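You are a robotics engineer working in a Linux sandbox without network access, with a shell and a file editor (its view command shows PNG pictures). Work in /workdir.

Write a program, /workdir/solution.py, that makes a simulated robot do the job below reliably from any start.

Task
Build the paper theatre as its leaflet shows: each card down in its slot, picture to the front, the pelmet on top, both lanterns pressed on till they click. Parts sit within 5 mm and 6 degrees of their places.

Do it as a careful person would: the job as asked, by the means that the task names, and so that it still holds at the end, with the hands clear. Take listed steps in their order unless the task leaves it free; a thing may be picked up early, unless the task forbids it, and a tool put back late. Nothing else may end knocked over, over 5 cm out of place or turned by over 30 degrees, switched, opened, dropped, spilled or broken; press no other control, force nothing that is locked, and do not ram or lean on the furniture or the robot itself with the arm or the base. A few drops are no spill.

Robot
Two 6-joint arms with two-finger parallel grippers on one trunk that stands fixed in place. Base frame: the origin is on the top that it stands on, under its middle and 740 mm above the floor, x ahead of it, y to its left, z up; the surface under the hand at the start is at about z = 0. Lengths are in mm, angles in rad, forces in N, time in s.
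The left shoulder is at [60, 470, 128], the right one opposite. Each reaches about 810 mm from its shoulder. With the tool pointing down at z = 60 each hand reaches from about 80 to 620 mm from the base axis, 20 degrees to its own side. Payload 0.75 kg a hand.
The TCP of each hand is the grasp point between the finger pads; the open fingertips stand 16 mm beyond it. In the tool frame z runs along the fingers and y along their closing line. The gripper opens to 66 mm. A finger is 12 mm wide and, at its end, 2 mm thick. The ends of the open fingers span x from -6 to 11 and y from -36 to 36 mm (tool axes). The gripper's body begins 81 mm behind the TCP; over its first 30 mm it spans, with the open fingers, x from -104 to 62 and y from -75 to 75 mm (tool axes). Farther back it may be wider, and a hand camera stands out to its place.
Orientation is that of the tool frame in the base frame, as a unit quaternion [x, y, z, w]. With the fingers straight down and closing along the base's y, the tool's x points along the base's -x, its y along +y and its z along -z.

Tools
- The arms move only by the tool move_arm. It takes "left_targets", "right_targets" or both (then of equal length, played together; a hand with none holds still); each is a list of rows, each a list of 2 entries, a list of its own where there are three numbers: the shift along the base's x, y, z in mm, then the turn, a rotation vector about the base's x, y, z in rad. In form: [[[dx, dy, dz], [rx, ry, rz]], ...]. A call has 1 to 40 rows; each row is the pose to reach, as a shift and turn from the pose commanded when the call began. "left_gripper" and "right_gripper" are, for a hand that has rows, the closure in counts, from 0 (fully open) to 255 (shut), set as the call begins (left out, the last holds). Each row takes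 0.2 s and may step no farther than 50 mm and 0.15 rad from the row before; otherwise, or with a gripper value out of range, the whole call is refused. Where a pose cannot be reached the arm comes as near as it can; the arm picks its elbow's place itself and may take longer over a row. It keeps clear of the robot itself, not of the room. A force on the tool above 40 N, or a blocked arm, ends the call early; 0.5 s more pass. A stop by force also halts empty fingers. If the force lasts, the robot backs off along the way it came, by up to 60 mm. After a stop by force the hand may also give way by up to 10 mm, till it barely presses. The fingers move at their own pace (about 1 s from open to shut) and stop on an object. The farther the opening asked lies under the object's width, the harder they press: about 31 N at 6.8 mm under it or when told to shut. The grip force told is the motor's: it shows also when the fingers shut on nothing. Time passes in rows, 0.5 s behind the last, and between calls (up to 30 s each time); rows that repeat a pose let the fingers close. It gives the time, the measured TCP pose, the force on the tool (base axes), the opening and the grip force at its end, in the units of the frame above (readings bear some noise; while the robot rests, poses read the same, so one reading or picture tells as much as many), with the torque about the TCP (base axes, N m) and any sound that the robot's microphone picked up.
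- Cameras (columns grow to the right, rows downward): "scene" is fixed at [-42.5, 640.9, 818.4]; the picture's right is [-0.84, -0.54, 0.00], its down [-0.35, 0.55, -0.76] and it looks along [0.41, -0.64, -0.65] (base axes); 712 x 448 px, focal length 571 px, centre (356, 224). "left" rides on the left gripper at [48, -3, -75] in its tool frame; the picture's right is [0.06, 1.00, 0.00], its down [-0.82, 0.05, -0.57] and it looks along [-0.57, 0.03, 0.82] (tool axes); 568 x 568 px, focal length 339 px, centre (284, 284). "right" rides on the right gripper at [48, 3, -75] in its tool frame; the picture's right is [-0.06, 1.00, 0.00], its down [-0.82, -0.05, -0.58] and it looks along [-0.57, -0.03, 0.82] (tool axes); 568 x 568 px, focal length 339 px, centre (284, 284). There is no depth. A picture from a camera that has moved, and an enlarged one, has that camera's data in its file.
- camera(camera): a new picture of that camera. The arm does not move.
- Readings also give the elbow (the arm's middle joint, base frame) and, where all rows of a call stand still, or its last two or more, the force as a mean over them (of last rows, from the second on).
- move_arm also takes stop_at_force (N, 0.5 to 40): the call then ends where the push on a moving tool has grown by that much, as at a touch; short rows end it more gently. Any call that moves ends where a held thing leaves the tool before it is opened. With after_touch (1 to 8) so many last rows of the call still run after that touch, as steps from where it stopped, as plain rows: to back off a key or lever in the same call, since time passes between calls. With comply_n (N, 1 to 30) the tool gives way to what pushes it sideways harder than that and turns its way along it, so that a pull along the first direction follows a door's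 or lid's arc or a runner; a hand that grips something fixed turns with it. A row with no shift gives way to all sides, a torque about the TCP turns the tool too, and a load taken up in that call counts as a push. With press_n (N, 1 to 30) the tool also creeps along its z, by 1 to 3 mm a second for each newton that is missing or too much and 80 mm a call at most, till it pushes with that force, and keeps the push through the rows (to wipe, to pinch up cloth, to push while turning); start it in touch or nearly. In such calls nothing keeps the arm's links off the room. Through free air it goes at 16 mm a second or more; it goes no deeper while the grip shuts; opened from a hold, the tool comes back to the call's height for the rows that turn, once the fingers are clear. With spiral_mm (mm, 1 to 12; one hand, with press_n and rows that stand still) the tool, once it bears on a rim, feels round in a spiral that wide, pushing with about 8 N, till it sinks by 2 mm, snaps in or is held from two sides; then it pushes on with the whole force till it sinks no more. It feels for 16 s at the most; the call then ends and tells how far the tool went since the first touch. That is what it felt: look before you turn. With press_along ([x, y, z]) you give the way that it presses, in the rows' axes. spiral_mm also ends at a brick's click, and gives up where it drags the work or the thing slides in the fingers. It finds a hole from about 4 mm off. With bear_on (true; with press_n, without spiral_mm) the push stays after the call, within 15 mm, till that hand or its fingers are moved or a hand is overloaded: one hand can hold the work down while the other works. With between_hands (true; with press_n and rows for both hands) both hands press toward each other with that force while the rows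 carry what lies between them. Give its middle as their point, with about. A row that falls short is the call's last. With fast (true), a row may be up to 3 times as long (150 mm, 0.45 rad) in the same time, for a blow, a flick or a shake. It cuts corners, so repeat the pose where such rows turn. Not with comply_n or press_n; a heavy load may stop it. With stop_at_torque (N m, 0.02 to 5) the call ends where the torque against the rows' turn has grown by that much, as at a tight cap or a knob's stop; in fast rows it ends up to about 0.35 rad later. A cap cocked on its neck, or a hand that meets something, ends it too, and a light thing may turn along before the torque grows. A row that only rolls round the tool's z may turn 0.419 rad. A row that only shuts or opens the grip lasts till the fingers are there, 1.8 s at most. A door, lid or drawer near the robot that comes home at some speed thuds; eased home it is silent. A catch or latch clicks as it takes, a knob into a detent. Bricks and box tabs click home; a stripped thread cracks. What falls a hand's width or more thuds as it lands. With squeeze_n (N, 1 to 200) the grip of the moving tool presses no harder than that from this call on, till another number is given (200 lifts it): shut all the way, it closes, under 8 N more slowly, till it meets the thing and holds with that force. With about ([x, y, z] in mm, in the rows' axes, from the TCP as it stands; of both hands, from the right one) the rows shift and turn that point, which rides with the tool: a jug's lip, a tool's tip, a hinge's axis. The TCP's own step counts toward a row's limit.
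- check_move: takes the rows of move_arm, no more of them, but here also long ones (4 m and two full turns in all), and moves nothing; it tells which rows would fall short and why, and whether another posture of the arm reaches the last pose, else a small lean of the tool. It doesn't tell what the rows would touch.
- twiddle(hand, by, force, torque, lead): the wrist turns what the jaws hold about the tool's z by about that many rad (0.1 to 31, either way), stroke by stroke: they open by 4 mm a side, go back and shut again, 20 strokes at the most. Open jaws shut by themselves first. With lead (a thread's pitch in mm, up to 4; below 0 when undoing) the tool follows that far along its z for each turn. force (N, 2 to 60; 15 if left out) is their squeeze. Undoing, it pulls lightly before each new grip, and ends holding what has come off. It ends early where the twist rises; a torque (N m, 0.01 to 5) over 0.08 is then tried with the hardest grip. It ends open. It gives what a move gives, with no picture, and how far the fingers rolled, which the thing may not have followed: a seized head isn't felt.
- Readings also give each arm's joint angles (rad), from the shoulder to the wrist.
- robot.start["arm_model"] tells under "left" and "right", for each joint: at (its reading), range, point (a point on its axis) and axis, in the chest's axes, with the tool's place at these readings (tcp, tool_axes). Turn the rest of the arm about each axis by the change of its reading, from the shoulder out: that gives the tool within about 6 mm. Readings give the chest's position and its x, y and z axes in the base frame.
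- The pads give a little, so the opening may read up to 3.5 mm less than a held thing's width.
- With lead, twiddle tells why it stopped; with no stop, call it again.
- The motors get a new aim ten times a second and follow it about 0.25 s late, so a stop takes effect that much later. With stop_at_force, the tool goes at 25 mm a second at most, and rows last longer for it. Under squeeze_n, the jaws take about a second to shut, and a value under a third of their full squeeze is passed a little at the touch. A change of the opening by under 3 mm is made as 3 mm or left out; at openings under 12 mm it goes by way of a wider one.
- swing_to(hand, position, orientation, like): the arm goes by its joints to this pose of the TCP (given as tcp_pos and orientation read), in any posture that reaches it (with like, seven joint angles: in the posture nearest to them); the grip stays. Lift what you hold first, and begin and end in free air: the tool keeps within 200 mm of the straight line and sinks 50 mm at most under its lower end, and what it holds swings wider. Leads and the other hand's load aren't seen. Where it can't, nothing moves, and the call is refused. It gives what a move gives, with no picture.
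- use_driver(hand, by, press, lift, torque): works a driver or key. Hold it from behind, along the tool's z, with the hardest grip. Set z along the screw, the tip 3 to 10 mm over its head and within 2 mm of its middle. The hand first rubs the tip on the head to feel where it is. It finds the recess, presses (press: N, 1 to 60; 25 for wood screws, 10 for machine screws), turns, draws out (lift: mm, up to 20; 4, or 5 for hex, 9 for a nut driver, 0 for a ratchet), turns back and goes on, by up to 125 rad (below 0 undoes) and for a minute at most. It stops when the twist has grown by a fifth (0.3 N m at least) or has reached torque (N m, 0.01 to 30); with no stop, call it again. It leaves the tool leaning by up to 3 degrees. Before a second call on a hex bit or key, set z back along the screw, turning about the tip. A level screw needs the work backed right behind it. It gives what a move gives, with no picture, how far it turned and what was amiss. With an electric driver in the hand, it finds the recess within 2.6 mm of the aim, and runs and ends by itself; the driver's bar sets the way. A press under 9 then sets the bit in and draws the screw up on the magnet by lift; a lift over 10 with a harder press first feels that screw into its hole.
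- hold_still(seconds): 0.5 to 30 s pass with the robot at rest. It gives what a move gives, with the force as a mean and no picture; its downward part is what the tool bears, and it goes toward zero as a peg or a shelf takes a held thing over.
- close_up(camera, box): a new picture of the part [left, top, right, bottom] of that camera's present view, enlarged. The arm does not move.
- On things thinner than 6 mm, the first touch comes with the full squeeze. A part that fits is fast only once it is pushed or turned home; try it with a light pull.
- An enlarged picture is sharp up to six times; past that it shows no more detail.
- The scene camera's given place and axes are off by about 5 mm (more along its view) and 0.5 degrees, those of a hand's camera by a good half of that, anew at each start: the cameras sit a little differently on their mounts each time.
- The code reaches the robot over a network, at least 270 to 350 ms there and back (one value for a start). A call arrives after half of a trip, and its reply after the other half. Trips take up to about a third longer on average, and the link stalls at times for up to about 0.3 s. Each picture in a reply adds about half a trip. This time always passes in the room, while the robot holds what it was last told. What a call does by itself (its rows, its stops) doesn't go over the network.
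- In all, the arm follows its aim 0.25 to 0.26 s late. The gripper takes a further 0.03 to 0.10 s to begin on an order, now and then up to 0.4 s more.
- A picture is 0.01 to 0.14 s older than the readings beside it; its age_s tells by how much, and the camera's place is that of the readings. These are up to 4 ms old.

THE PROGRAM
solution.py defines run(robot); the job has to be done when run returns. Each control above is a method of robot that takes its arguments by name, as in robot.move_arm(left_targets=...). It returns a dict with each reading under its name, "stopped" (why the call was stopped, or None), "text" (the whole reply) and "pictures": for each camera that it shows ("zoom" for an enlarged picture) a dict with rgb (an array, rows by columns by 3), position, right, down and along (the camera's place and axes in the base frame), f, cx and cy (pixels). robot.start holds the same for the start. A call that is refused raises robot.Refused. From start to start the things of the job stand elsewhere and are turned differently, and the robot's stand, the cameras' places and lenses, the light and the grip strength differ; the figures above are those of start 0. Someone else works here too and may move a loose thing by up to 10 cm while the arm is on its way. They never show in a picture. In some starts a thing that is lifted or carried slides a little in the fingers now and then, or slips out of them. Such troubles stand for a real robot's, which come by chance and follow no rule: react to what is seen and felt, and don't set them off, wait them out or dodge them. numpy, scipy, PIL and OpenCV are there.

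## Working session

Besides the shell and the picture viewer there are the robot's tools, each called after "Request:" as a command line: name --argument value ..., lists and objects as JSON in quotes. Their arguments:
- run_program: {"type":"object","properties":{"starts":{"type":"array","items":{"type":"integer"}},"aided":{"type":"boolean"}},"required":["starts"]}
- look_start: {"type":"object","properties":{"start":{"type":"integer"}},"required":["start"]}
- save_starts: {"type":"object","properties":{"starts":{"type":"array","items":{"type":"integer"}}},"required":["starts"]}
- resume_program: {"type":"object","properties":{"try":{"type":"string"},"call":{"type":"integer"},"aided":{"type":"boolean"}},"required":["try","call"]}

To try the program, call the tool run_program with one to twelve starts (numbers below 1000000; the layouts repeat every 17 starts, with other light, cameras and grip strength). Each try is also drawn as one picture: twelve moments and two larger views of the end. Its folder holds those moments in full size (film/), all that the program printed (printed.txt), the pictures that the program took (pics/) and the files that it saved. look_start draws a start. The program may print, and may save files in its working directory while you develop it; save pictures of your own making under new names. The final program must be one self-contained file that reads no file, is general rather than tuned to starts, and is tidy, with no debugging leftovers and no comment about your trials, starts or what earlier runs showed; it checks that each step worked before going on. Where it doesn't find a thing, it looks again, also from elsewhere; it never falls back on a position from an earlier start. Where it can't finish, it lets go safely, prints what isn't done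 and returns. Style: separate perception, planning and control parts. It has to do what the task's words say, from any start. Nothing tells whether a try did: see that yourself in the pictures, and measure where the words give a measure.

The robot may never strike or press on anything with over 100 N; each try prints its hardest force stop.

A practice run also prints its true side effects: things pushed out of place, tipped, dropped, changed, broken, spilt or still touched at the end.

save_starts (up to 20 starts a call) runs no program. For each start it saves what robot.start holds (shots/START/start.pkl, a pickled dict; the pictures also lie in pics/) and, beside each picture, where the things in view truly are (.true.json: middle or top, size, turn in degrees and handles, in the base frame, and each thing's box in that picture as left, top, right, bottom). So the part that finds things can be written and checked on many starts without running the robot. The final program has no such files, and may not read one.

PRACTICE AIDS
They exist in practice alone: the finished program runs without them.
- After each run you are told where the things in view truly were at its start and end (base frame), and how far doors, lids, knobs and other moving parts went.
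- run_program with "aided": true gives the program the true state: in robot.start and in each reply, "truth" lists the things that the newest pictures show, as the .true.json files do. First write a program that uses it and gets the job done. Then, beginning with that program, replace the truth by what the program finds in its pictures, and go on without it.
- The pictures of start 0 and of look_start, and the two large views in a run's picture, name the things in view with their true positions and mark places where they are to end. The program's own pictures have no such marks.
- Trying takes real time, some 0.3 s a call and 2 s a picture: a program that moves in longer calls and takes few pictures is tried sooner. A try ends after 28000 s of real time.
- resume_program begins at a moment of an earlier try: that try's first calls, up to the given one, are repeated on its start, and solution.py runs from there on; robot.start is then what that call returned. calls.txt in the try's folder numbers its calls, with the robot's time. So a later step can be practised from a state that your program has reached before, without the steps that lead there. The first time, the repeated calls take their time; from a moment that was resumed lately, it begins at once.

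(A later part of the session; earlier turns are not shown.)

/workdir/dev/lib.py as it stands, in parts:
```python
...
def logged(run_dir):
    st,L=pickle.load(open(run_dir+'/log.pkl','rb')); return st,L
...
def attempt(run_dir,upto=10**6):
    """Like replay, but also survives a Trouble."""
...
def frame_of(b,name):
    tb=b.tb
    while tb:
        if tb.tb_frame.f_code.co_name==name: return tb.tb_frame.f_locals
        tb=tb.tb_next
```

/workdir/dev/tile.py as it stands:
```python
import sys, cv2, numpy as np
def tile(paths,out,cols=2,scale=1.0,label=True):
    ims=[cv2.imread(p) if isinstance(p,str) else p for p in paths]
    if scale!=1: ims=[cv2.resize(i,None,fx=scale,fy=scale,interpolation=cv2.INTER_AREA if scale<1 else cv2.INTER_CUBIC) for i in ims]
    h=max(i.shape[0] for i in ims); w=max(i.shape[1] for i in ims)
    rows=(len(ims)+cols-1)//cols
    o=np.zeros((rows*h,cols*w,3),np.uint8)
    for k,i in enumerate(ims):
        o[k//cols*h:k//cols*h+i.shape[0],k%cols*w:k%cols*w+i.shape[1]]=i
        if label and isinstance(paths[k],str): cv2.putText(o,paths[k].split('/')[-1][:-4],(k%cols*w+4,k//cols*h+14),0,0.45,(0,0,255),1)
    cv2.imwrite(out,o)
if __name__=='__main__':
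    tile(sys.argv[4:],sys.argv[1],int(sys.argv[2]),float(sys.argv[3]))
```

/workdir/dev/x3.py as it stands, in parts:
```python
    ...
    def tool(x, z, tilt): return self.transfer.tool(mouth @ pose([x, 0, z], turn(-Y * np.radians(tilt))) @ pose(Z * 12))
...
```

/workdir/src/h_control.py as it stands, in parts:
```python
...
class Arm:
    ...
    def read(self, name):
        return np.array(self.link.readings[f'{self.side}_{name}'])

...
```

```bash
cd /workdir && cat src/e_vision.py src/f_percept.py src/f_percept2.py
```

```text
# ======================================================================================================
# Perception: fitting known outlines to pictures
# ======================================================================================================

BARE_CARD = np.array([1.0, 0.83, 0.6], np.float32)   # the colour of unpainted card; any paint is darker in a channel
DIRECTIONS = 16


class View:
    """A picture and the pose of the camera that took it."""

    def __init__(self, picture, camera, green=False):
        self.rgb = picture['rgb'].astype(np.float32)
        smooth = cv2.GaussianBlur(self.rgb, (0, 0), 0.7) / BARE_CARD
        self.tone = smooth[..., 1].copy() if green else smooth.min(2)
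        self.focal, self.centre = picture['f'], np.array([picture['cx'], picture['cy']])
        self.size = np.array(self.tone.shape[::-1])
        self.camera = camera
        self.maps = {}

    def pixels(self, local):
        """Where points of the camera's frame appear."""
        return self.centre + self.focal * local[..., :2] / np.maximum(local[..., 2:], 1.0)

    def project(self, points):
        return self.pixels(apply(inverse(self.camera), points))

    def point_at(self, pixel, height):
        """The point at this height that a pixel shows."""
        ray = self.camera[:3, :3] @ np.r_[(pixel - self.centre) / self.focal, 1]
        return self.camera[:3, 3] + ray * (height - self.camera[2, 3]) / ray[2]

    def holds(self, pixels, border=4):
        return ((pixels > border) & (pixels < self.size - border)).all(-1)

    def trace(self, edges, relative):
        """The pixels of edges that have this pose in the camera's frame, and the normals toward their bright side."""
        pixels = self.pixels(apply(relative, edges.points))
        along = unit(self.pixels(apply(relative, edges.points + 0.1 * edges.along)) - pixels)
        return pixels, along[:, ::-1] * [-1, 1]

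    def edge_maps(self, shrink):
        """For each direction, how much the shrunk picture brightens that way, smeared a little."""
        if shrink not in self.maps:
            tone = cv2.resize(self.tone, None, fx=1 / shrink, fy=1 / shrink, interpolation=cv2.INTER_AREA)
            down, right = np.gradient(tone) / (cv2.dilate(tone, np.ones((5, 5))) + 25)
            self.maps[shrink] = []
            for angle in np.arange(DIRECTIONS) * 2 * np.pi / DIRECTIONS:
                cos, sin = np.cos(angle), np.sin(angle)
                rise = (right * cos + down * sin - 0.7 * np.abs(down * cos - right * sin) - 0.01) / 0.06
                self.maps[shrink].append(cv2.GaussianBlur(np.clip(rise, 0, 1).astype(np.float32), (0, 0), 1.0))
        return self.maps[shrink]

    def search(self, outlines, reach, shrink=1):
        """Slides each traced outline over the picture. Gives for each its best score and shift."""
        reach = int(np.ceil(reach / shrink))
        side = 2 * reach + 1
        maps = [np.pad(edge_map, side) for edge_map in self.edge_maps(shrink)]
        found = []
        for pixels, normals in outlines:
            inside = self.holds(pixels, (1 - reach) * shrink)
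            corners = np.floor(pixels[inside] / shrink).astype(int) + side - reach
            turns = np.round(np.arctan2(*normals[inside].T[::-1]) * DIRECTIONS / (2 * np.pi)).astype(int)
            scores = np.zeros((side, side), np.float32)
            for (column, row), direction in zip(corners, turns % DIRECTIONS):
                scores += maps[direction][row:row + side, column:column + side]
            row, column = np.unravel_index(scores.argmax(), scores.shape)
            found.append((scores[row, column] / max(len(pixels), 1), (np.array([column, row]) - reach) * shrink))
        return found

    def contrast(self, pixels, normal, offsets):
        """How sharply the colour changes, in whatever way, at these offsets along a normal from each pixel."""
        colour = np.log(cv2.GaussianBlur(self.rgb, (0, 0), 0.6) + 12)
        sideways = normal[::-1] * [1, -1]
        probes = pixels[:, None] + offsets[:, None] * normal - 0.5
        change = sum(sign * cv2.remap(colour, (probes + 0.7 * sign * normal + k * sideways).astype(np.float32), None,
                                      cv2.INTER_CUBIC, borderMode=cv2.BORDER_REPLICATE)
                     for k in (-1.5, 0, 1.5) for sign in (1, -1)) / 3
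        strength = np.linalg.norm(change, axis=2) + 2 * change.std(axis=2)
        return strength / (strength.max(1, keepdims=True) + 0.1)

    def snap(self, pixels, normals, floor, radius):
        """How far along each normal the picture's own edge lies, and whether there is one."""
        offsets = np.arange(-2 * radius - 2, 2 * radius + 2.01, 0.25)
        probes = pixels[:, None] + offsets[:, None] * normals[:, None] - 0.5
        sideways = (normals[:, ::-1] * [1, -1])[:, None]
        profile = sum(cv2.remap(self.tone, (probes + k * sideways).astype(np.float32), None, cv2.INTER_CUBIC,
                                borderMode=cv2.BORDER_REPLICATE) for k in (-1, 0, 1)) / 3
        bright = profile.max(1, keepdims=True)
        profile = np.maximum(profile, floor[:, None] * bright) / (bright + 15)
        rise, offsets = np.maximum(profile[:, 8:] - profile[:, :-8], 0), offsets[4:-4]
        peak = (rise * np.exp(-0.5 * (offsets / radius) ** 2)).argmax(1)
        weight = rise ** 2 * (np.abs(offsets - offsets[peak][:, None]) <= 1.6) + 1e-12
        return (weight * offsets).sum(1) / weight.sum(1), rise[np.arange(len(peak)), peak] > 0.07


@dataclass
class Sight:
    """Edges in a view. `place` maps the unknowns to the edges' pose in the camera's frame."""
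    view: View
    edges: Edges
    place: object

    def trace(self, unknowns):
        return self.view.trace(self.edges, self.place(unknowns))

    def pixels(self, unknowns):
        return self.view.pixels(apply(self.place(unknowns), self.edges.points))


@dataclass
class Fit:
    unknowns: np.ndarray
    doubt: np.ndarray    # the covariance of the unknowns
    shares: list         # for each sight, the share of its points that lie on an edge of the picture


def descend(misses, unknowns, spreads, noise):
    """A few robust Gauss-Newton steps, with a prior about zero."""
    for _ in range(4):
        miss = misses(unknowns)
        slopes = np.array([misses(unknowns + step) - miss for step in np.diag(spreads * 1e-3)]).T * 1e3
        weight = 1 / (noise ** 2 + miss ** 2)
        doubt = np.linalg.inv(slopes.T @ (weight[:, None] * slopes) + np.eye(len(spreads)))
        unknowns = unknowns - spreads * (doubt @ (slopes.T @ (weight * miss) + unknowns / spreads))
    return unknowns, doubt * np.outer(spreads, spreads)


def refine(sights, spreads, unknowns=None, radius=4.0):
    """Draws the edges onto those of the pictures, from about this many pixels away."""
    spreads = np.asarray(spreads, float)
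    unknowns = np.zeros(len(spreads)) if unknowns is None else unknowns
    for radius in np.r_[np.geomspace(radius, 1.5, 5), 1.5]:
        targets = []
        for sight in sights:
            pixels, normals = sight.trace(unknowns)
            offsets, strong = sight.view.snap(pixels, normals, sight.edges.floor, radius)
            targets.append((pixels + offsets[:, None] * normals, normals, strong & sight.view.holds(pixels)))

        def misses(values):
            return [((sight.pixels(values) - pixels) * normals).sum(1)[used]
                    for sight, (pixels, normals, used) in zip(sights, targets)]

        unknowns, doubt = descend(lambda values: np.concatenate(misses(values)), unknowns, spreads, radius / 2.5)
    shares = [(np.abs(miss) < 1.5).sum() / max(sight.view.holds(sight.pixels(unknowns)).sum(), 1)
              for sight, miss in zip(sights, misses(unknowns))]
    return Fit(unknowns, doubt, shares)


def locate(sight, spreads, guesses, reach, shrink=1, tries=1):
    """Searches round each guess of the unknowns, within this many pixels, and refines the most promising."""
    spreads, fits = np.asarray(spreads, float), []
    found = sight.view.search([sight.trace(guess) for guess in guesses], reach, shrink)
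    for index in np.argsort([-score for score, _ in found])[:tries]:
        guess = np.asarray(guesses[index], float)
        targets = sight.pixels(guess) + found[index][1]
        step, _ = descend(lambda values: (sight.pixels(guess + values) - targets).ravel(),
                          np.zeros(len(spreads)), spreads, 2.0 * reach)
        fits.append(refine([sight], spreads, guess + step, 2.5 * shrink + 1.5))
    return max(fits, key=lambda fit: fit.shares[0] * sight.view.holds(sight.pixels(fit.unknowns)).sum())
# ======================================================================================================
# Perception: the arms' true poses, and the things on the table
# ======================================================================================================


def placement(x, y, yaw, height):
    return pose([x, y, height], turn(Z * yaw))


def level(board, height=STAGE_TOP):
    return placement(*board[:2, 3], rotvec_of(board[:3, :3])[2], height)


class Calibration:
    """Where an arm's tool and camera truly are, given the angles that its motors read."""
    SPREADS = np.r_[[0.07] * 6, spread(3, 0.6), spread(1.5, 0.3)]

    def __init__(self, chain, mount):
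        self.chain, self.mount = chain, mount
        self.adopt(np.zeros(18))

    def adopt(self, errors):
        self.offsets, self.base, self.flange = errors[:6], twist(errors[6:12]), twist(errors[12:])

    def tool(self, joints):
        return self.base @ self.chain.forward(joints + self.offsets) @ self.flange

    def camera(self, joints):
        return self.tool(joints) @ self.mount

    def joints(self, tool, seed):
        solved = self.chain.solve(inverse(self.base) @ tool @ inverse(self.flange), seed + self.offsets)
        return None if solved is None else solved - self.offsets

    def learn_mount(self, view, opening):
        """Finds the camera's place on the hand from the outline of the fingers."""
        sight = Sight(view, finger_edges(opening), lambda error: inverse(self.mount @ twist(error)))
        fit = refine([sight], spread([2, 2, 4], 0.3), radius=14)
        if fit.shares[0] > 0.7:
            self.mount = self.mount @ twist(fit.unknowns)
        return fit.shares[0] > 0.7

    def learn_arm(self, sightings, stage):
        """Fits the arm's errors to sightings of the stage. Gives the stage's pose and each sighting's misfit."""
        guess = np.r_[stage[:2, 3], rotvec_of(stage[:3, :3])[2]]
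        weights = [np.linalg.cholesky(np.linalg.inv(0.1 * doubt + np.diag(spread(0.15, 0.03) ** 2))).T
                   for _, _, doubt in sightings]

        def misfits(values):
            self.adopt(values[3:] * self.SPREADS)
            board = placement(*(guess + values[:3] * [100, 100, 1]), STAGE_TOP)
            return board, np.array([weight @ gap(np.eye(4), inverse(board @ camera) @ self.camera(joints))
                                    for (joints, camera, _), weight in zip(sightings, weights)])

        best = least_squares(lambda values: np.r_[misfits(values)[1].ravel(), values], np.zeros(21), ftol=1e-4).x
        board, misfit = misfits(best)
        return board, np.linalg.norm(misfit, axis=1)


def visible(view, edges, where, solids):
    """Those edges of a thing at this pose that no solid hides from the camera."""
    return edges[edges.moved(where).seen_from(view.camera[:3, 3], solids)]


def sight_of(view, edges, where):
    """A sight whose unknowns shift and turn the thing in its own frame."""
    relative = inverse(view.camera) @ where
    return Sight(view, edges, lambda change: relative @ twist(change))


def pixels_per_mm(view, where):
    return view.focal / np.linalg.norm(where[:3, 3] - view.camera[:3, 3])


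def planar_guesses(spacing, count, yaw_deg, heights=(0,)):
    steps = spacing * (np.arange(count) - (count - 1) / 2)
    return [np.array([x, y, z, 0, 0, yaw]) for x in steps for y in steps for z in heights
            for yaw in np.radians(3 * np.arange(-(yaw_deg // 3), yaw_deg // 3 + 1))]


def discover_stage(view, near):
    """The stage's rough pose, searched for widely by a camera whose own pose is only roughly known."""
    sight = sight_of(view, SLOT_RIMS[::2], near)
    fit = locate(sight, spread([200, 200, 15], [4, 4, 30]), planar_guesses(110, 5, 30, (-12, 12)),
                 70 * pixels_per_mm(view, near), shrink=2, tries=6)
    in_view = view.holds(sight.pixels(fit.unknowns)).mean()
    return near @ twist(fit.unknowns) if fit.shares[0] * in_view > 0.6 else None


def sight_stage(view, stage, solids):
    """The camera's pose in the frame of the bare stage, with its covariance, or None."""
    sight = Sight(view, visible(view, SLOT_RIMS, stage, solids),
                  lambda error: inverse(view.camera @ twist(error)) @ stage)
    guesses = [np.r_[0, 0, depth, 0, 0, roll] for depth in (-12, 0, 12) for roll in np.radians(np.arange(-9, 9.1, 1.5))]
    fit = locate(sight, spread(12, 4), guesses, 70, tries=2)
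    if fit.shares[0] * view.holds(sight.pixels(fit.unknowns)).sum() < 0.6 * len(SLOT_RIMS):
        return None
    return inverse(sight.place(fit.unknowns)), fit.doubt


def stage_edges(view, stage, slots):
    """The free slots, and the rim of the top: it is brighter than the stage's sides and darker than the table."""
    eye, rim = apply(inverse(stage), view.camera[:3, 3]), STAGE.rim
    facing = ((eye - rim.points) * np.cross(Z, rim.along)).sum(1) > 0
    edges = Edges(rim.points, rim.along * np.where(facing, 1, -1)[:, None], np.where(facing, 0.7, 0))
    for card, slot in slots:
        edges += slot_rim(card, *slot)
    return edges


def stage_in_view(view, near, slots, solids, reach):
    edges = visible(view, stage_edges(view, near, slots), near, solids)
    return edges[view.holds(view.project(apply(near, edges.points)), -reach * pixels_per_mm(view, near))]


def find_stage(view, near, slots, solids, reach=5):
    """The pose of the stage, with these slots free, as this camera has it, or None."""
    edges = stage_in_view(view, near, slots, solids, reach)
    if len(edges) < 30:
        return None
    found, share = find_board(view, edges, near, reach, min(reach // 2, 21))
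    note('  stage', gap(near, found) * [1, 1, 1, 57, 57, 57], share, len(edges))
    return found if share > 0.45 else None


def confirm_stage(view, near, slots, solids):
    """The same, where the other camera has just seen the stage and only the arms' errors are left to find."""
    edges = stage_in_view(view, near, slots, solids, 0)
    if len(edges) < 10:
        return near
    fit = refine([sight_of(view, edges, near)], spread([1.0, 0.6, 0.5], 0.1), radius=5)
    note('  own', fit.unknowns * [1, 1, 1, 57, 57, 57], fit.shares[0], len(edges))
    return near @ twist(fit.unknowns)


def rack_edges(number):
    edges = RACK.rim
    for card, rack, slot, _ in CARD_STEPS:
        if rack == number:
            edges += card.edges[::4].moved(pose([*slot, 0]))
    return edges


def find_board(view, edges, near, reach, yaw_deg):
    """The pose of a level board that lies within this reach of where it is expected, and the share of it seen."""
    count = int(np.ceil(reach / 55))
    fit = locate(sight_of(view, edges, near), spread([reach, reach, 0.7], [0.15, 0.15, yaw_deg + 1]),
                 planar_guesses(110, count, yaw_deg), min(reach, 70) * pixels_per_mm(view, near),
                 shrink=1 if count == 1 else 2, tries=count ** 2)
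    found = near @ twist(fit.unknowns)
    return found, fit.shares[0] * view.holds(view.project(apply(found, edges.points))).mean()


def find_standing(view, card, near, solids):
    """The pose of a card that stands in a slot, where it may lean, and the share of it seen."""
    edges = visible(view, card.edges, near, solids)
    if len(edges) < 25:
        return near, 0.0
    guesses = [np.r_[0, 0, 0, 0, lean, 0] for lean in (-0.03, 0, 0.03)]
    fit = locate(sight_of(view, edges, near), spread([0.03, 1, 1], [0.5, 0.5, 0.03]), guesses,
                 6 * pixels_per_mm(view, near))
    return near @ twist(fit.unknowns), fit.shares[0]


def find_held(view, card, tool, hold, solids):
    """The pose of a card in the tool's frame, and the share of it seen. It can slide and swing between the fingers."""
    pinch = apply(inverse(hold), FINGERTIP)
    relative = inverse(view.camera) @ tool @ hold

    def slid(change):
        return pose(pinch + [0, change[0], change[1]], turn(X * change[2])) @ pose(-pinch)

    edges = visible(view, card.edges, tool @ hold, solids)
    if len(edges) < 25:
        return hold, 0.0
    guesses = [np.array([0, 0, swing]) for swing in np.radians(np.arange(-20, 20.1, 2))]
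    fit = locate(Sight(view, edges, lambda change: relative @ slid(change)), [8, 8, 0.2], guesses,
                 14 * pixels_per_mm(view, tool @ hold), shrink=2, tries=2)
    return hold @ slid(fit.unknowns), fit.shares[0]


def edge_on_lines(card, eye):
    """The points of a card that make its lines in a view from nearly within its plane."""
    rays = (card.border - eye)[:, 1:]
    middle = unit(rays.mean(0))
    sectors = np.round(np.arctan2(rays @ (middle[::-1] * [1, -1]), rays @ middle) / 0.008)
    order = np.lexsort((np.linalg.norm(rays, axis=1), sectors))
    first = np.flatnonzero(np.diff(sectors[order], prepend=-np.inf))
    near, far = card.border[order[first]], card.border[order[np.r_[first[1:], 0] - 1]]
    face = X * card.thickness / 2 * np.sign(eye[0])
    return np.r_[near + face, near - face, (far + face)[:len(far) * (abs(eye[0]) > card.thickness / 2)]]


def find_plane(view, card, tool, hold, solids):
    """The card's pose in the tool's frame, with its plane as the hand's own camera sees it, edge on."""
    pinch, where = apply(inverse(hold), FINGERTIP), tool @ hold
    points = edge_on_lines(card, apply(inverse(where), view.camera[:3, 3]))
    pixels = view.project(apply(where, points))
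    seen = view.holds(pixels, 12) & ~np.any([solid.hides(view.camera[:3, 3], apply(where, points), 0.3) for solid in solids], axis=0)
    points, pixels = points[seen], pixels[seen]
    across = view.project(apply(where, points + X)) - pixels
    normal, offsets = unit(across.mean(0)), np.arange(-16, 16.01, 0.125)
    contrast = view.contrast(pixels, normal, offsets)
    levers = np.c_[np.ones(len(points)), points[:, 2] - pinch[2], pinch[1] - points[:, 1]] * (across @ normal)[:, None]
    spreads, best = np.array([0.8, 0.012, 0.012]), np.zeros(3)
    for width in (2.5, 0.4):
        trials = best + box(*[np.linspace(-width, width, 21)] * 3) * spreads
        columns = np.clip(np.round((trials @ levers.T - offsets[0]) * 8).astype(int), 0, len(offsets) - 1)
        scores = contrast[np.arange(len(points)), columns].mean(1)
        chosen = np.argmax(scores - 0.004 * ((trials / spreads) ** 2).sum(1))
        best = trials[chosen]
    note('  plane', best * [1, 57.3, 57.3], scores[chosen], len(points))
    return hold @ pose(pinch + X * best[0], turn([0, best[1], best[2]])) @ pose(-pinch), scores[chosen]
def ramp(values, start, end):
    return np.clip((values - start) / (end - start), 0, 1)


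class LanternView:
    """How much each pixel of a view looks like a lantern's yellow body, and like its black cap, from -1 to 1."""

    def __init__(self, view):
        self.view, self.scale = view, int(np.ceil(1000 / view.focal))
        enlarged = cv2.resize(cv2.GaussianBlur(view.rgb, (0, 0), 0.5), None, fx=self.scale, fy=self.scale)
        red, green, blue = (enlarged.transpose(2, 0, 1) + 3) / float(np.percentile(view.rgb[..., 0], 90))
        yellow = np.minimum.reduce([ramp(blue / green, 0.56, 0.34), ramp(np.abs(green / red - 0.8), 0.24, 0.14),
                                    ramp(green - blue, 0.1, 0.22)])
        self.vivid = (yellow > 0.5) & (green - blue > 0.3)    # the boards' shaded sides are a duller yellow
        self.looks = [2 * yellow - 1, 2 * ramp(red, 0.55, 0.3) - 1]

    def spots(self):
        """The middles of the yellow patches."""
        _, _, stats, middles = cv2.connectedComponentsWithStats(self.vivid.astype(np.uint8))
        return (middles[1:][stats[1:, cv2.CC_STAT_AREA] > 12 * self.scale ** 2] + 0.5) / self.scale

    def cover(self, where):
        """For the body and the cap of a lantern at this pose: the sum of the looks that it covers, and its area."""
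        relative = inverse(self.view.camera) @ where
        outlines = [self.scale * self.view.pixels(apply(relative, points)).clip(-100, 700)
                    for points in [LANTERN.body] + LANTERN.cap]
        low = np.floor(np.vstack(outlines).min(0)) - 2
        size = (np.vstack(outlines).max(0) + 3 - low).astype(int)
        masks = np.zeros((2, size[1], size[0]), np.uint8)
        for index in (0, 1, 2) if inverse(relative)[2, 3] > LANTERN.body[:, 2].max() else (1, 2, 0):
            hull = cv2.convexHull(np.round((outlines[index] - low - 0.5) * 16).astype(np.int32))
            for layer, mask in enumerate(masks):
                cv2.fillConvexPoly(mask, hull, int(layer == min(index, 1)), cv2.LINE_8, 4)
        seen = [cv2.warpAffine(looks, np.c_[np.eye(2), -low], size) for looks in self.looks]
        return (masks * seen).sum((1, 2), float) / self.scale ** 2, masks.sum((1, 2)) / self.scale ** 2


def climb(score, steps):
    """The values near zero that score best."""
    simplex = np.r_[np.zeros((1, len(steps))), np.diag(steps)]
    options = {'initial_simplex': simplex, 'xatol': 0.02, 'fatol': np.inf, 'maxfev': 300}
    return minimize(lambda values: -score(values), simplex[0], method='Nelder-Mead', options=options).x


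def resting(x, y, floor, heading=None):
    """The pose of a lantern with the middle of its body here: standing, or lying with its cap this way."""
    if heading is None:
        return pose([x, y, floor])
    return placement(x, y, heading, floor + LANTERN.thickness / 2) @ pose(-X * 7, turn(Y * np.pi / 2))


def fit_resting(looks, x, y, floor):
    """The pose of a lantern that rests near here, and how well it explains the picture."""
    def lying(heading):
        return lambda change: resting(x + change[0], y + change[1], floor, heading + change[2] / 10)

    def gain(where):
        return looks.cover(where)[0].sum()

    guesses = sorted(map(lying, np.arange(12) * np.pi / 6), key=lambda guess: -gain(guess(np.zeros(3))))
    poses = [guess(climb(lambda change: gain(guess(change)), [2, 2, 2])) for guess in guesses[:2]]
    change = climb(lambda change: gain(resting(x + change[0], y + change[1], floor)), [2, 2])
    best = max(poses + [resting(x + change[0], y + change[1], floor)], key=gain)
    gains, areas = looks.cover(best)
    return best, ((gains + 0.1 * areas.sum()) / (areas + 0.1 * areas.sum())).min()


def find_lanterns(view, floor_at, near, reach):
    """The poses of the lanterns that rest within this reach of a point, the clearest first."""
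    looks, found = LanternView(view), []
    for spot, floor in itertools.product(looks.spots(), (STAGE_TOP, RACK_TOP, 0.0)):
        point = view.point_at(spot, floor + 7)
        if floor_at(point) == floor and np.linalg.norm((point - near)[:2]) < reach:
            found.append(fit_resting(looks, *point[:2], floor))
            note('  lantern', apply(found[-1][0], Z * 7), found[-1][0][:3, 2], found[-1][1])
    poses = []
    for where, share in sorted(found, key=lambda entry: -entry[1]):
        if share > 0.3 and all(np.linalg.norm(where[:3, 3] - other[:3, 3]) > 15 for other in poses):
            poses.append(where)
    return poses


def find_held_lantern(views, tool, hold):
    """The pose of a lantern in the tool's frame, and how well it explains the views."""
    looks, pinch = [LanternView(view) for view in views], pose(apply(inverse(hold), FINGERTIP) + Z * 4)

    def slid(change):
        return hold @ pinch @ pose(change[:3], turn(X * change[3] / 10)) @ inverse(pinch)

    def gain(change):
        covered = [each.cover(tool @ slid(change))[0][0] / pixels_per_mm(each.view, tool @ hold) ** 2 for each in looks]
        return sum(covered) - 0.3 * change @ change

    change = climb(gain, [1, 1.5, 1.5, 1])
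    change += climb(lambda more: gain(change + more), [0.4] * 4)
    gains, areas = looks[0].cover(tool @ slid(change))
    return slid(change), gains[0] / areas[0]
```

```bash
cd /workdir && cat dev/lib.py dev/build.py dev/devtail.py dev/pv.py; ls runs; ls runs/023_start1
```

```text
import glob, pickle, sys, json, os
sys.path.insert(0,'/workdir/dev')
for _f in sorted(glob.glob('/workdir/src/*.py')): exec(compile(open(_f).read(),_f,'exec'))
from tile import tile
np.set_printoptions(precision=2,suppress=True,linewidth=170)
def told(p): return pose(p['position'],Rotation.from_matrix(np.c_[p['right'],p['down'],p['along']]).as_matrix())
def reading(last,h): return pose(last[h+'_tcp_pos'],Rotation.from_quat(last[h+'_orientation']).as_matrix())
def draw(view,px,k=1,col=(0,255,0),im=None,gain=1.3):
    if im is None: im=cv2.resize(np.clip(view.rgb*gain,0,255).astype(np.uint8)[:,:,::-1],None,fx=k,fy=k,interpolation=cv2.INTER_CUBIC).copy()
    for u,v in px:
        if abs(u)<5000 and abs(v)<5000: cv2.circle(im,(int((u*k-.5)*16),int((v*k-.5)*16)),14,col,-1,cv2.LINE_AA,4)
    return im
def show(im,name='view/a.png'): cv2.imwrite(name,im[:,:,::-1])
_note=note
exec(open('/workdir/dev/devtail.py').read())
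def replay(run_dir,upto=10**6):
    """Runs the current sources against a log, as far as it goes. Gives the Builder."""
    _LOG.clear(); _NOTES.clear()
    b=Builder(_Recorder(None,(run_dir,upto)))
    try: b.build()
    except _EndOfLog: pass
    return b
def logged(run_dir):
    st,L=pickle.load(open(run_dir+'/log.pkl','rb')); return st,L
def picture(L,i): return list(_dress(L[i-1][2])['pictures'].values())[0]
def attempt(run_dir,upto=10**6):
    """Like replay, but also survives a Trouble."""
    _LOG.clear(); _NOTES.clear()
    b=Builder(_Recorder(None,(run_dir,upto)))
    try: b.build()
    except _EndOfLog: pass
    except Exception:
        import traceback; print(traceback.format_exc()[-500:]); b.tb=sys.exc_info()[2]
    return b
def frame_of(b,name):
    tb=b.tb
    while tb:
        if tb.tb_frame.f_code.co_name==name: return tb.tb_frame.f_locals
        tb=tb.tb_next
"""python3 dev/build.py [final] [extra.py] [runs/X:call]: concatenates src/*.py into solution.py
(final: without note() lines and wrapper; runs/X:call replays that log's first calls, for resume_program)"""
import glob, re, sys
parts=[open(f).read().strip('\n') for f in sorted(glob.glob('/workdir/src/*.py'))]
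text='\n\n\n'.join(parts)+'\n'
if 'final' in sys.argv:
    text=text.replace('def note(*words):\n    pass\n\n\n','')
    text=''.join(l for l in text.splitlines(True) if not re.match(r'\s*note\(',l))
else:
    for f in sys.argv[1:]:
        if ':' in f: text+='\n_RESUME = (%r, %s)\n'%('/workdir/'+f.split(':')[0],f.split(':')[1])
        else: text+='\n\n'+open(f).read()
    text+=open('/workdir/dev/devtail.py').read()
compile(text,'solution.py','exec')
open('/workdir/solution.py','w').write(text)
print(len(text.splitlines()),'lines')


# ---------------------------------------------------------------- development wrapper
import pickle as _pickle, traceback as _traceback
np.set_printoptions(precision=2, suppress=True, linewidth=200)
_LOG, _NOTES = [], []
_RESUME = globals().get('_RESUME')
_HOOK = '_after' in globals()


def note(*words):
    _NOTES.append(f'[{len(_LOG)}] ' + ' '.join(f'{w:.2f}' if isinstance(w, (float, np.floating)) else str(w) for w in words))


def _strip(reply):
    reply = dict(reply)
    if reply.get('pictures'):
        reply['pictures'] = {k: {**p, 'rgb': cv2.imencode('.png', p['rgb'])[1]} for k, p in reply['pictures'].items()}
    return reply


def _dress(reply):
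    reply = dict(reply)
    if reply.get('pictures'):
        reply['pictures'] = {k: {**p, 'rgb': cv2.imdecode(p['rgb'], 1)} for k, p in reply['pictures'].items()}
    return reply


class _EndOfLog(BaseException):
    pass


class _Recorder:
    def __init__(self, robot, resume=None):
        self._robot, self._old = robot, []
        self.Refused = robot.Refused if robot else _EndOfLog
        if resume:
            start, log = _pickle.load(open(resume[0] + '/log.pkl', 'rb'))
            self.start, self._old = _dress(start), log[:resume[1]]
        else:
            self.start = robot.start

    def __getattr__(self, name):
        def call(**arguments):
            if len(_LOG) < len(self._old):
                entry = self._old[len(_LOG)]
                assert entry[0] == name, (len(_LOG), entry[0], name)
                for key in ('left_targets', 'right_targets'):
                    assert (key in arguments) == (key in entry[1]), (len(_LOG), key)
                    if key in arguments and np.abs(np.array(arguments[key][-1]) - entry[1][key][-1]).max() > 0.3:
                        note('REPLAY DIFFERS', np.ravel(np.array(arguments[key][-1]) - entry[1][key][-1]))
                _LOG.append(entry)
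                return _dress(entry[2])
            if self._robot is None or globals().pop('_HOOK', None):
                raise _EndOfLog()
            reply = getattr(self._robot, name)(**arguments)
            _LOG.append((name, arguments, _strip(reply)))
            return reply
        return call


_run = run


def run(robot):
    recorder = _Recorder(robot, _RESUME)
    try:
        try:
            _run(recorder)
        except _EndOfLog as end:
            frames = {frame.f_code.co_name: frame.f_locals for frame, _ in _traceback.walk_tb(end.__traceback__)}
            _after(frames['build']['self'], frames)
    except BaseException:
        print(_traceback.format_exc()[-700:])
    finally:
        _pickle.dump((_strip(recorder.start), _LOG), open('log.pkl', 'wb'))
        open('notes.txt', 'w').write('\n'.join(_NOTES) + '\n')
"""python3 dev/pv.py run cols scale call...: tiles logged pictures (turned upright) into view/a.png"""
import sys,pickle,cv2,numpy as np
st,L=pickle.load(open(sys.argv[1]+'/log.pkl','rb')); cols=int(sys.argv[2]); k=float(sys.argv[3]); ims=[]
for i in map(int,sys.argv[4:]):
    p=list(L[i-1][2]['pictures'].values())[0]; im=cv2.imdecode(p['rgb'],1)[:,:,::-1]
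    if p['down'][2]>0: im=im[::-1,::-1]
    im=cv2.resize(np.clip(im*1.25,0,255).astype(np.uint8),(int(568*k),)*2,interpolation=cv2.INTER_AREA); cv2.putText(im,str(i),(4,16),0,.55,(0,255,0),1); ims.append(im)
ims+=[ims[0]*0]*(-len(ims)%cols)
cv2.imwrite('view/a.png',np.vstack([np.hstack(ims[i:i+cols]) for i in range(0,len(ims),cols)]))
002_start1
003_start12
004_start12
005_start10
005_start12
006_start12
007_start12
008_start12
009_start12
010_start12
011_start12
012_start12
013_start12
014_start12
015_start12
016_start1
016_start16
016_start4
017_start1
018_start1
019_start1
019_start16
019_start4
019_start7
020_start1
021_start1
022_start1
023_start1
023_start14
023_start15
023_start4
calls.txt
film
film.png
log.pkl
notes.txt
pics
printed.txt
solution.py
```

```bash
cd /workdir && cat runs/023_start4/printed.txt | tail -8; cat runs/023_start4/calls.txt | head -10; python3 - <<'E'
exec(open('dev/lib.py').read())
st,L=logged('runs/023_start4')
for i,(n,a,r) in enumerate(L):
    print(i+1,n,{k:(len(v) if isinstance(v,list) else v) for k,v in a.items()}, r.get('stopped'))
print(L[-1][2]['text'])
b=attempt('runs/023_start4')
f=frame_of(b,'travel'); arm=f['arm']
print(f['goal'],arm.joints); print(arm.calibration.tool(f['goal']))
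E
```

```text
    stage = self.calibrate(right, self.discover_stage())
  File "solution.py", line 1404, in calibrate
    self.crew.travel(arm, goal)
    ~~~~~~~~~~~~~~~~^^^^^^^^^^^
  File "solution.py", line 1381, in travel
    raise Trouble(f'the {arm.side} arm did not get where it was sent')
<run_path>.Trouble: the right arm did not get where it was sent

1 2.0 s move_arm
2 5.9 s move_arm
3 6.2 s camera
4 12.0 s move_arm
5 12.4 s camera
6 17.5 s move_arm
1 move_arm {'left_targets': 6, 'left_gripper': 0} None
2 move_arm {'right_targets': 15, 'right_gripper': 0} None
3 camera {'camera': 'right'} None
4 move_arm {'right_targets': 19, 'right_gripper': 0} None
5 camera {'camera': 'right'} None
6 move_arm {'right_targets': 19, 'right_gripper': 0} None
clock: 17.5
left_tcp_pos: [278.7, 480.2, 292.3]
left_orientation: [-0.001, 1.0, 0.001, 0.003]
left_contact_force: [5.6, 0.1, 1.8]
left_mean force: [5.27, -0.63, 1.5]
left_moment: [0.07, -0.16, 0.02]
left_gripper_width: 66.1
left_gripper_force: 0.1
left_joint angles: [-0.045, -0.442, 0.0, 1.785, -0.002, 1.792, -0.045]
left_elbow: [-13.8, 467.1, 424.9]
right_tcp_pos: [153.0, -421.6, 269.0]
right_orientation: [0.749, -0.606, 0.079, -0.257]
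right_contact_force: [2.9, -3.9, 6.8]
right_mean force: [3.22, -3.06, 6.65]
right_moment: [-0.26, -0.09, -0.22]
right_gripper_width: 66.1
right_gripper_force: 0.1
right_joint angles: [-0.922, -1.171, 0.0, 2.255, 0.592, 1.955, -2.447]
right_elbow: [-93.1, -268.1, 298.9]
right joints allow a turn about the tool's z of: [5.585, -0.698]
chest position: [0.1, 0.1, 128.0]
chest axes: [[1.0, 0.0, 0.0], [0.0, 1.0, 0.0], [0.0, 0.0, 1.0]]
py", line 306, in build
    Survey(self.crew).carry_out()
    ~~~~~~~~~~~~~~~~~~~~~~~~~~~^^
  File "/workdir/src/i_crew.py", line 113, in carry_out
    stage = self.calibrate(right, self.discover_stage())
  File "/workdir/src/i_crew.py", line 77, in calibrate
    self.crew.travel(arm, goal)
    ~~~~~~~~~~~~~~~~^^^^^^^^^^^
  File "/workdir/src/i_crew.py", line 54, in travel
    raise Trouble(f'the {arm.side} arm did not get where it was sent')
Trouble: the right arm did not get where it was sent

[-0.78 -1.17  2.26  0.56  1.87 -2.34] [-0.93 -1.17  2.26  0.59  1.96 -2.45]
[[   0.26   -0.82    0.51  168.18]
 [  -0.95   -0.12    0.3  -418.79]
 [  -0.18   -0.56   -0.81  275.04]
 [   0.      0.      0.      1.  ]]
```

```bash
cd /workdir && cut -c1-170 runs/023_start1/notes.txt | sed -n 1,140p
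```

```text
[18] calibrate right [ 306.45 -115.65   22.  ] [1.91 2.72 0.95 1.09 1.94 1.94 2.71]
[34] calibrate left [ 296.13 -113.23   22.  ] [3.09 5.89 5.01 5.4  5.43 3.41 3.74]
[36] rack 0 [328.68 122.14  16.52] 0.88
[38] rack 1 [ 320.74 -354.36   16.35] 0.79
[40]   lantern [ 295.47 -418.37   23.  ] [0. 0. 1.] -0.58
[40]   lantern [ 252.42 -397.     23.  ] [0. 0. 1.] 0.79
[40]   lantern [ 281.58 -355.23   24.  ] [-0.99  0.11  0.  ] -0.11
[40]   lantern [ 236.85 -332.77   23.  ] [0. 0. 1.] 0.74
[40]   lantern [ 280.72 -377.5    24.  ] [-0.98  0.18  0.  ] -0.41
[40]   lantern [ 295.4  -355.74   24.  ] [-0.14 -0.99  0.  ] -0.37
[40]   lantern [ 282.12 -306.83   24.  ] [-1.   -0.07  0.  ] -0.47
[40]   lantern [ 281.93 -331.06   24.  ] [-1.    0.08  0.  ] -0.42
[40]   lantern [ 413.29 -289.43   24.  ] [1.  0.1 0. ] 0.02
[40] plan lantern right tilt 0.00 56.00
[44]   lantern [ 236.73 -332.39   23.  ] [0. 0. 1.] 0.92
[46]     lower [ 0.19  1.43 25.9 ] 0.22 [-0.2  1.8  6.7]
[47]     lower [ 0.54  0.79 23.3 ] 0.61 [0.3 1.4 7.7]
[48]     lower [-0.37 -0.18 20.7 ] 1.02 [0.3 2.  8.2]
[49]     lower [-0.35  0.1  17.2 ] 0.52 [1.7 1.5 8.3]
[50]     lower [ 0.39  0.14 13.91] 0.23 [0.  1.5 7.9]
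[51]     lower [ 0.83 -0.07 10.61] -0.07 [0.  2.7 7.2]
[52]     lower [ 0.12 -1.21  7.41] -0.27 [2.8 0.6 7.1]
[53]     lower [-0.09 -0.9   4.19] -0.49 [1.2 0.  7.6]
[54]     lower [ 0.45 -0.23  1.79] 0.10 [1.3 0.5 6.7]
[55]     lower [-0.59 -0.36 -0.51] 0.59 [ 2.  -0.1  6.6]
[56] gripped 14.80 [ 0.46 -0.61  1.05 -0.13 -0.54 -0.31]
[59]   stage [ 0.74 -1.18 -0.85 -0.1   0.13 -0.08] 0.94 282
[61]   own [-1.13  1.01 -0.24 -0.01  0.07  0.01] 0.88 92
[62]   held [ 0.83 -1.22  0.05 -2.58  0.    0.  ] 0.89
[63]     trim [ 0.93 -0.19 -4.01 -0.01 -0.2   0.28]
[64]     trim [ 0.61  0.03 -3.22 -0.17 -0.05  0.27]
[65]     trim [ 0.4   0.2  -2.82 -0.25  0.03  0.1 ]
[66]     lower [ 1.11  0.16 11.49] 2.99 [ 5.6 10.6  1.6]
[67]     lower [ 0.94 -0.22  9.06] 4.88 [4.4 8.6 2.3]
[68]     lower [ 0.79 -0.27  6.85] 6.97 [3.  8.1 3.3]
[68] PEG 0 0 [-0.4  -0.2   6.81] [ 0.79 -0.25  0.85]
[71]     trim [ 0.71  0.8  -2.51 -0.24  0.03 -0.06]
[72]     trim [ 0.51  0.5  -2.71 -0.24  0.03 -0.06]
[73]     lower [ 0.66 -0.36  9.32] 0.93 [-3.8 -7.   3.1]
[74]     lower [1.8  1.56 7.5 ] 3.43 [1.3 3.2 7. ]
[75]     lower [1.92 1.53 5.67] 5.92 [ 2.   3.9 12.9]
[75] PEG 1.50 0 [ 1.   -0.51  6.71] [ 3.38  1.56 -0.32]
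[78]     trim [-0.2  -0.65 -2.19  0.24  0.05 -0.35]
[79]     lower [-0.18 -0.02  8.19] 0.34 [1.8 3.  6.9]
[80]     lower [-0.02  0.64  5.49] 1.98 [ 3.7  8.2 13.2]
[81]     lower [0.06 1.84 4.44] 5.27 [ 3.2  8.7 15.2]
[81] PEG 0 1.50 [0.18 2.15 6.19] [ 0.01  3.34 -1.56]
[84]     trim [-0.2   3.18 -0.89  0.23  0.02  0.09]
[85]     lower [ 0.98 -2.08  7.29] 0.68 [ 0.7 -1.   5.3]
[86]     lower [ 0.76 -1.36  5.79] 3.47 [ 0.5 -3.7 10.6]
[87]     lower [1.37 0.08 5.26] 7.23 [ 3.1  3.  18. ]
[87] PEG -1.50 0 [-1.24 -3.17  4.89] [-0.14  0.1  -0.73]
[90]     trim [ 1.94 -0.83 -3.92 -0.26  0.04  0.11]
[91]     trim [-0.08  0.4  -1.23 -0.   -0.06 -0.07]
[92]     lower [ 1.02 -0.05  6.93] -0.00 [0.4 1.8 6.2]
[93]     lower [ 1.09 -0.25  5.63] 3.00 [ 3.1  4.4 13.3]
[94]     lower [1.49 0.59 5.  ] 6.67 [ 2.2  5.2 17.7]
[94] PEG 0 -1.50 [ 0.09 -1.9   5.23] [ 1.47 -0.88 -1.  ]
[97]     trim [-1.73 -0.64 -2.1   0.01 -0.21  0.11]
[98]     trim [ 0.12 -0.77 -1.53  0.07 -0.13 -0.05]
[99]     lower [-1.3   1.34  8.42] 1.20 [1.9 2.6 6.6]
[100]     lower [-1.02  1.79  4.34] 1.45 [ 1.3  2.7 10.1]
[101]     lower [-0.94  1.27  0.71] 2.15 [1.7 4.1 5.3]
[101] PEG 0 0 [-0.13  0.77  5.53] [-0.97  1.25 -5.29]
[103] PRESS 12 {} [-0.78  0.99 -8.39] [-0.44  0.13 -0.02] [ 0.1  0.5 17.6] None {} angles: [1.129, 0.367, 0.0, 1.71, 0.068, 1.014, -0.44] | right_elbow: [130.1, -323.1, 3
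[105] PRESS 20 {} [ -0.4    1.88 -11.83] [-0.85  0.19 -0.06] [ 0.6  0.6 24.8] None {} 37, 0.0, 1.719, 0.07, 0.995, -0.44] | right_elbow: [130.1, -322.0, 386.0] | right jo
[107] PRESS 30 {} [ -0.35   2.13 -11.98] [-1.26  0.26 -0.16] [-1.3 -4.4 36.4] None {} 1.127, 0.367, 0.0, 1.724, 0.072, 0.986, -0.445] | right_elbow: [130.0, -322.8, 386.9
[113]   lantern [ 252.98 -396.74   23.  ] [0. 0. 1.] 0.85
[113]   lantern [ 275.33 -289.81   24.  ] [-0.8 -0.6  0. ] -0.68
[113]   lantern [ 284.33 -354.82   24.  ] [-0.99 -0.12  0.  ] -0.39
[113] plan lantern right tilt 0.00 77.00
[117]   lantern [ 252.53 -396.73   23.  ] [0. 0. 1.] 0.97
[119]     lower [ 1.96 -0.59 28.36] 0.81 [11.   6.9  0.3]
[120]     lower [ 0.12 -1.55 26.47] 1.91 [10.3  6.   1.1]
[121]     lower [ 1.97 -0.88 25.42] 3.86 [ 5.4 -0.4  6. ]
[122]     lower [ 1.25 -0.44 22.9 ] 4.34 [ 3.1 -0.5  6.7]
[123]     lower [ 1.43 -0.24 20.98] 5.42 [1.  1.  9.1]
[124]     lower [ 0.86 -0.55 17.68] 5.12 [ 2.5 -0.2  8. ]
[125]     lower [ 0.05 -0.06 14.98] 5.42 [ 1.9 -0.4  8.2]
[126]     lower [-0.49  0.03 12.18] 5.62 [1.5 1.5 7.4]
[127]     lower [-0.38  0.75  8.97] 5.42 [ 1.3 -0.4  7.8]
[128]     lower [0.01 0.74 5.57] 5.02 [1.1 0.8 7.7]
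[129]     lower [0.27 0.62 2.39] 4.83 [0.1 1.7 9.1]
[130]     lower [-0.34  0.15 -0.73] 4.72 [0.7 1.7 7.8]
[131] gripped 14.80 [ 0.54 -0.16  0.93 -1.01  1.65 -0.6 ]
[134]   stage [ 0.77 -2.06 -1.3  -0.14  0.3   0.06] 0.93 328
[136]   own [-1.96  3.13  0.02 -0.01  0.03  0.09] 0.81 94
[137]   held [ 0.77 -1.73  0.36 -2.83  0.    0.  ] 0.83
[138]     trim [ 0.1   0.25 -0.95  0.33 -0.12  0.32]
[139]     lower [ 0.45 -0.51  9.22] 1.98 [ 5.5 12.3  0.3]
[140]     lower [0.36 1.13 7.95] 4.42 [4.6 9.  2. ]
[141]     lower [-0.1   1.06  6.23] 6.40 [4.  8.4 3.2]
[141] PEG 0 0 [-0.1  -0.25  4.95] [-0.12  1.05  0.23]
[144]     trim [ 1.2   0.56 -2.1  -0.14  0.04 -0.01]
[145]     trim [ 0.76  0.6  -0.79 -0.06 -0.05  0.15]
[146]     trim [-0.11  0.71 -0.59 -0.06 -0.06  0.23]
[147]     lower [1.61 0.67 8.58] 1.70 [-3.2 -4.3  3.2]
[148]     lower [2.67 2.01 6.95] 3.78 [0.3 1.4 6.3]
[149]     lower [2.92 3.06 5.95] 6.50 [ 3.1  5.6 12.4]
[149] PEG 1.50 0 [ 1.63 -0.71  4.59] [ 4.36  3.11 -0.05]
[152]     trim [-0.15  0.06 -0.95  0.17  0.05  0.  ]
[153]     lower [0.33 0.45 6.74] -0.48 [2.2 2.2 6.9]
[154]     lower [0.42 0.8  5.54] 2.04 [ 1.4  4.9 13.9]
[155]     lower [0.72 1.72 4.67] 4.89 [ 0.1  2.1 15. ]
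[155] PEG 0 1.50 [0.15 1.45 4.95] [ 0.69  3.23 -1.33]
[158]     trim [-0.13 -0.18 -2.48  0.1  -0.35 -0.08]
[159]     lower [0.57 0.65 9.28] 0.50 [2.1 1.8 7.3]
[160]     lower [ 0.15 -0.31  5.68] 0.61 [-0.2  0.3  5.6]
[161]     lower [ 0.05 -0.    5.38] 4.02 [ 1.6  1.3 16.8]
[162]     lower [-0.14  2.42  4.14] 6.48 [ 1.3  0.7 21.1]
[162] PEG -1.50 0 [-1.38  0.18  6.48] [-1.68  2.42 -1.86]
[165]     trim [ 0.7   0.14 -3.03 -0.16  0.2   0.24]
[166]     trim [ 0.37  0.59 -1.62 -0.07  0.11  0.31]
[167]     lower [ 1.13 -0.47  9.54] 1.61 [-0.1  2.5  6.5]
[168]     lower [ 1.15 -0.94  5.46] 1.22 [0.7 2.7 8.5]
[169]     lower [ 1.12 -0.88  5.44] 4.88 [ 1.4  1.1 16.5]
[169] PEG 0 -1.50 [-0.36 -2.09  5.62] [ 1.13 -2.36 -0.56]
[172]     trim [-0.34  0.78 -2.76 -0.21 -0.04  0.16]
[173]     lower [ 1.29  1.45 10.13] 1.10 [-4.9 -9.7  0.3]
[174]     lower [1.26 1.45 7.13] 1.83 [-2.7 -6.6  3.7]
[175]     lower [2.07 3.45 5.9 ] 4.33 [1.1 0.8 6.1]
[176]     lower [1.48 3.29 3.28] 5.44 [ 4.5  5.4 15.2]
[176] PEG 1.80 1.80 [2.15 1.03 6.76] [ 3.22  5.11 -2.71]
[178] PRESS 12 {'spiral_mm': 4} [  0.46   9.15 -10.88] [-1.67  0.76 -0.24] [-1.1 -2.1  0.1] stopped in row 12 (right hand): it sank and bears again, or is held from two s
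[180] PRESS 20 {} [  2.96  13.42 -10.85] [-3.31  1.69 -0.1 ] [ 0.8 -1.6 25.4] None {} [1.047, 0.183, 0.0, 2.011, 0.101, 0.806, -0.55] | right_elbow: [117.0, -371.9, 412.2
[182] PRESS 30 {} [  4.2   15.78 -10.81] [-4.12  2.   -0.27] [-2.5 -3.2  1.1] stopped in row 8 (right hand): the force on the tool passed its limit at 44 N (the readings 
[186] plan left curtain right tilt 0.00 137.00
[190]     lower [ 0.56  1.06 30.19] 0.16 [ 2.7 -1.2  5.9]
[191]     lower [ 0.16  1.27 27.69] 1.30 [1.7 0.7 7.3]
[192]     lower [-0.77  1.11 22.69] -0.06 [2.5 0.2 6.6]
[193]     lower [ 0.21  1.22 19.89] 0.78 [2.2 1.5 7. ]
[194]     lower [-0.46  0.31 15.91] 0.44 [1.7 0.8 6.5]
[195]     lower [ 0.97  0.47 11.89] 0.07 [3.1 1.3 7.2]
[196]     lower [-0.42 -0.41  7.89] -0.29 [3.  2.2 7.8]
[197]     lower [0.82 0.06 3.97] -0.57 [1.4 1.6 7.5]
[198]     lower [-0.43 -0.54  0.8 ] -0.11 [2.1 1.8 6.9]
[199] gripped 2.00 [ 0.5   0.68 -0.34 -0.22 -0.52 -0.4 ]
[202]   plane [ 1.06 -0.34 -0.43] 0.73 181
[203]   stage [-1.   -0.73 -1.05 -0.03  0.1   0.52] 0.91 340
[205]   own [-0.99  1.53 -0.14 -0.02  0.05 -0.05] 0.86 143
```

```bash
cd /workdir && python3 - <<'E'
exec(open('dev/lib.py').read())
st,L=logged('runs/023_start1')
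print([(i+1,n,a.get('camera')) for i,(n,a,r) in enumerate(L[:186]) if r.get('pictures')])
E
python3 dev/pv.py runs/023_start1 4 0.6 134 136 137 142 150 156 163 170 177 179 181 183
```

```text
[(3, 'camera', 'right'), (5, 'camera', 'right'), (7, 'camera', 'right'), (10, 'camera', 'right'), (12, 'camera', 'right'), (14, 'camera', 'right'), (16, 'camera', 'right'), (18, 'camera', 'right'), (20, 'camera', 'left'), (22, 'camera', 'left'), (24, 'camera', 'left'), (28, 'camera', 'left'), (30, 'camera', 'left'), (32, 'camera', 'left'), (34, 'camera', 'left'), (36, 'camera', 'left'), (38, 'camera', 'right'), (40, 'camera', 'right'), (44, 'camera', 'right'), (59, 'camera', 'left'), (61, 'camera', 'right'), (62, 'close_up', 'left'), (69, 'close_up', 'left'), (76, 'close_up', 'left'), (82, 'close_up', 'left'), (88, 'close_up', 'left'), (95, 'close_up', 'left'), (102, 'close_up', 'left'), (104, 'close_up', 'left'), (106, 'close_up', 'left'), (108, 'close_up', 'left'), (111, 'close_up', 'left'), (113, 'camera', 'right'), (117, 'camera', 'right'), (134, 'camera', 'left'), (136, 'camera', 'right'), (137, 'close_up', 'left'), (142, 'close_up', 'left'), (150, 'close_up', 'left'), (156, 'close_up', 'left'), (163, 'close_up', 'left'), (170, 'close_up', 'left'), (177, 'close_up', 'left'), (179, 'close_up', 'left'), (181, 'close_up', 'left'), (183, 'close_up', 'left'), (186, 'close_up', 'left')]
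```

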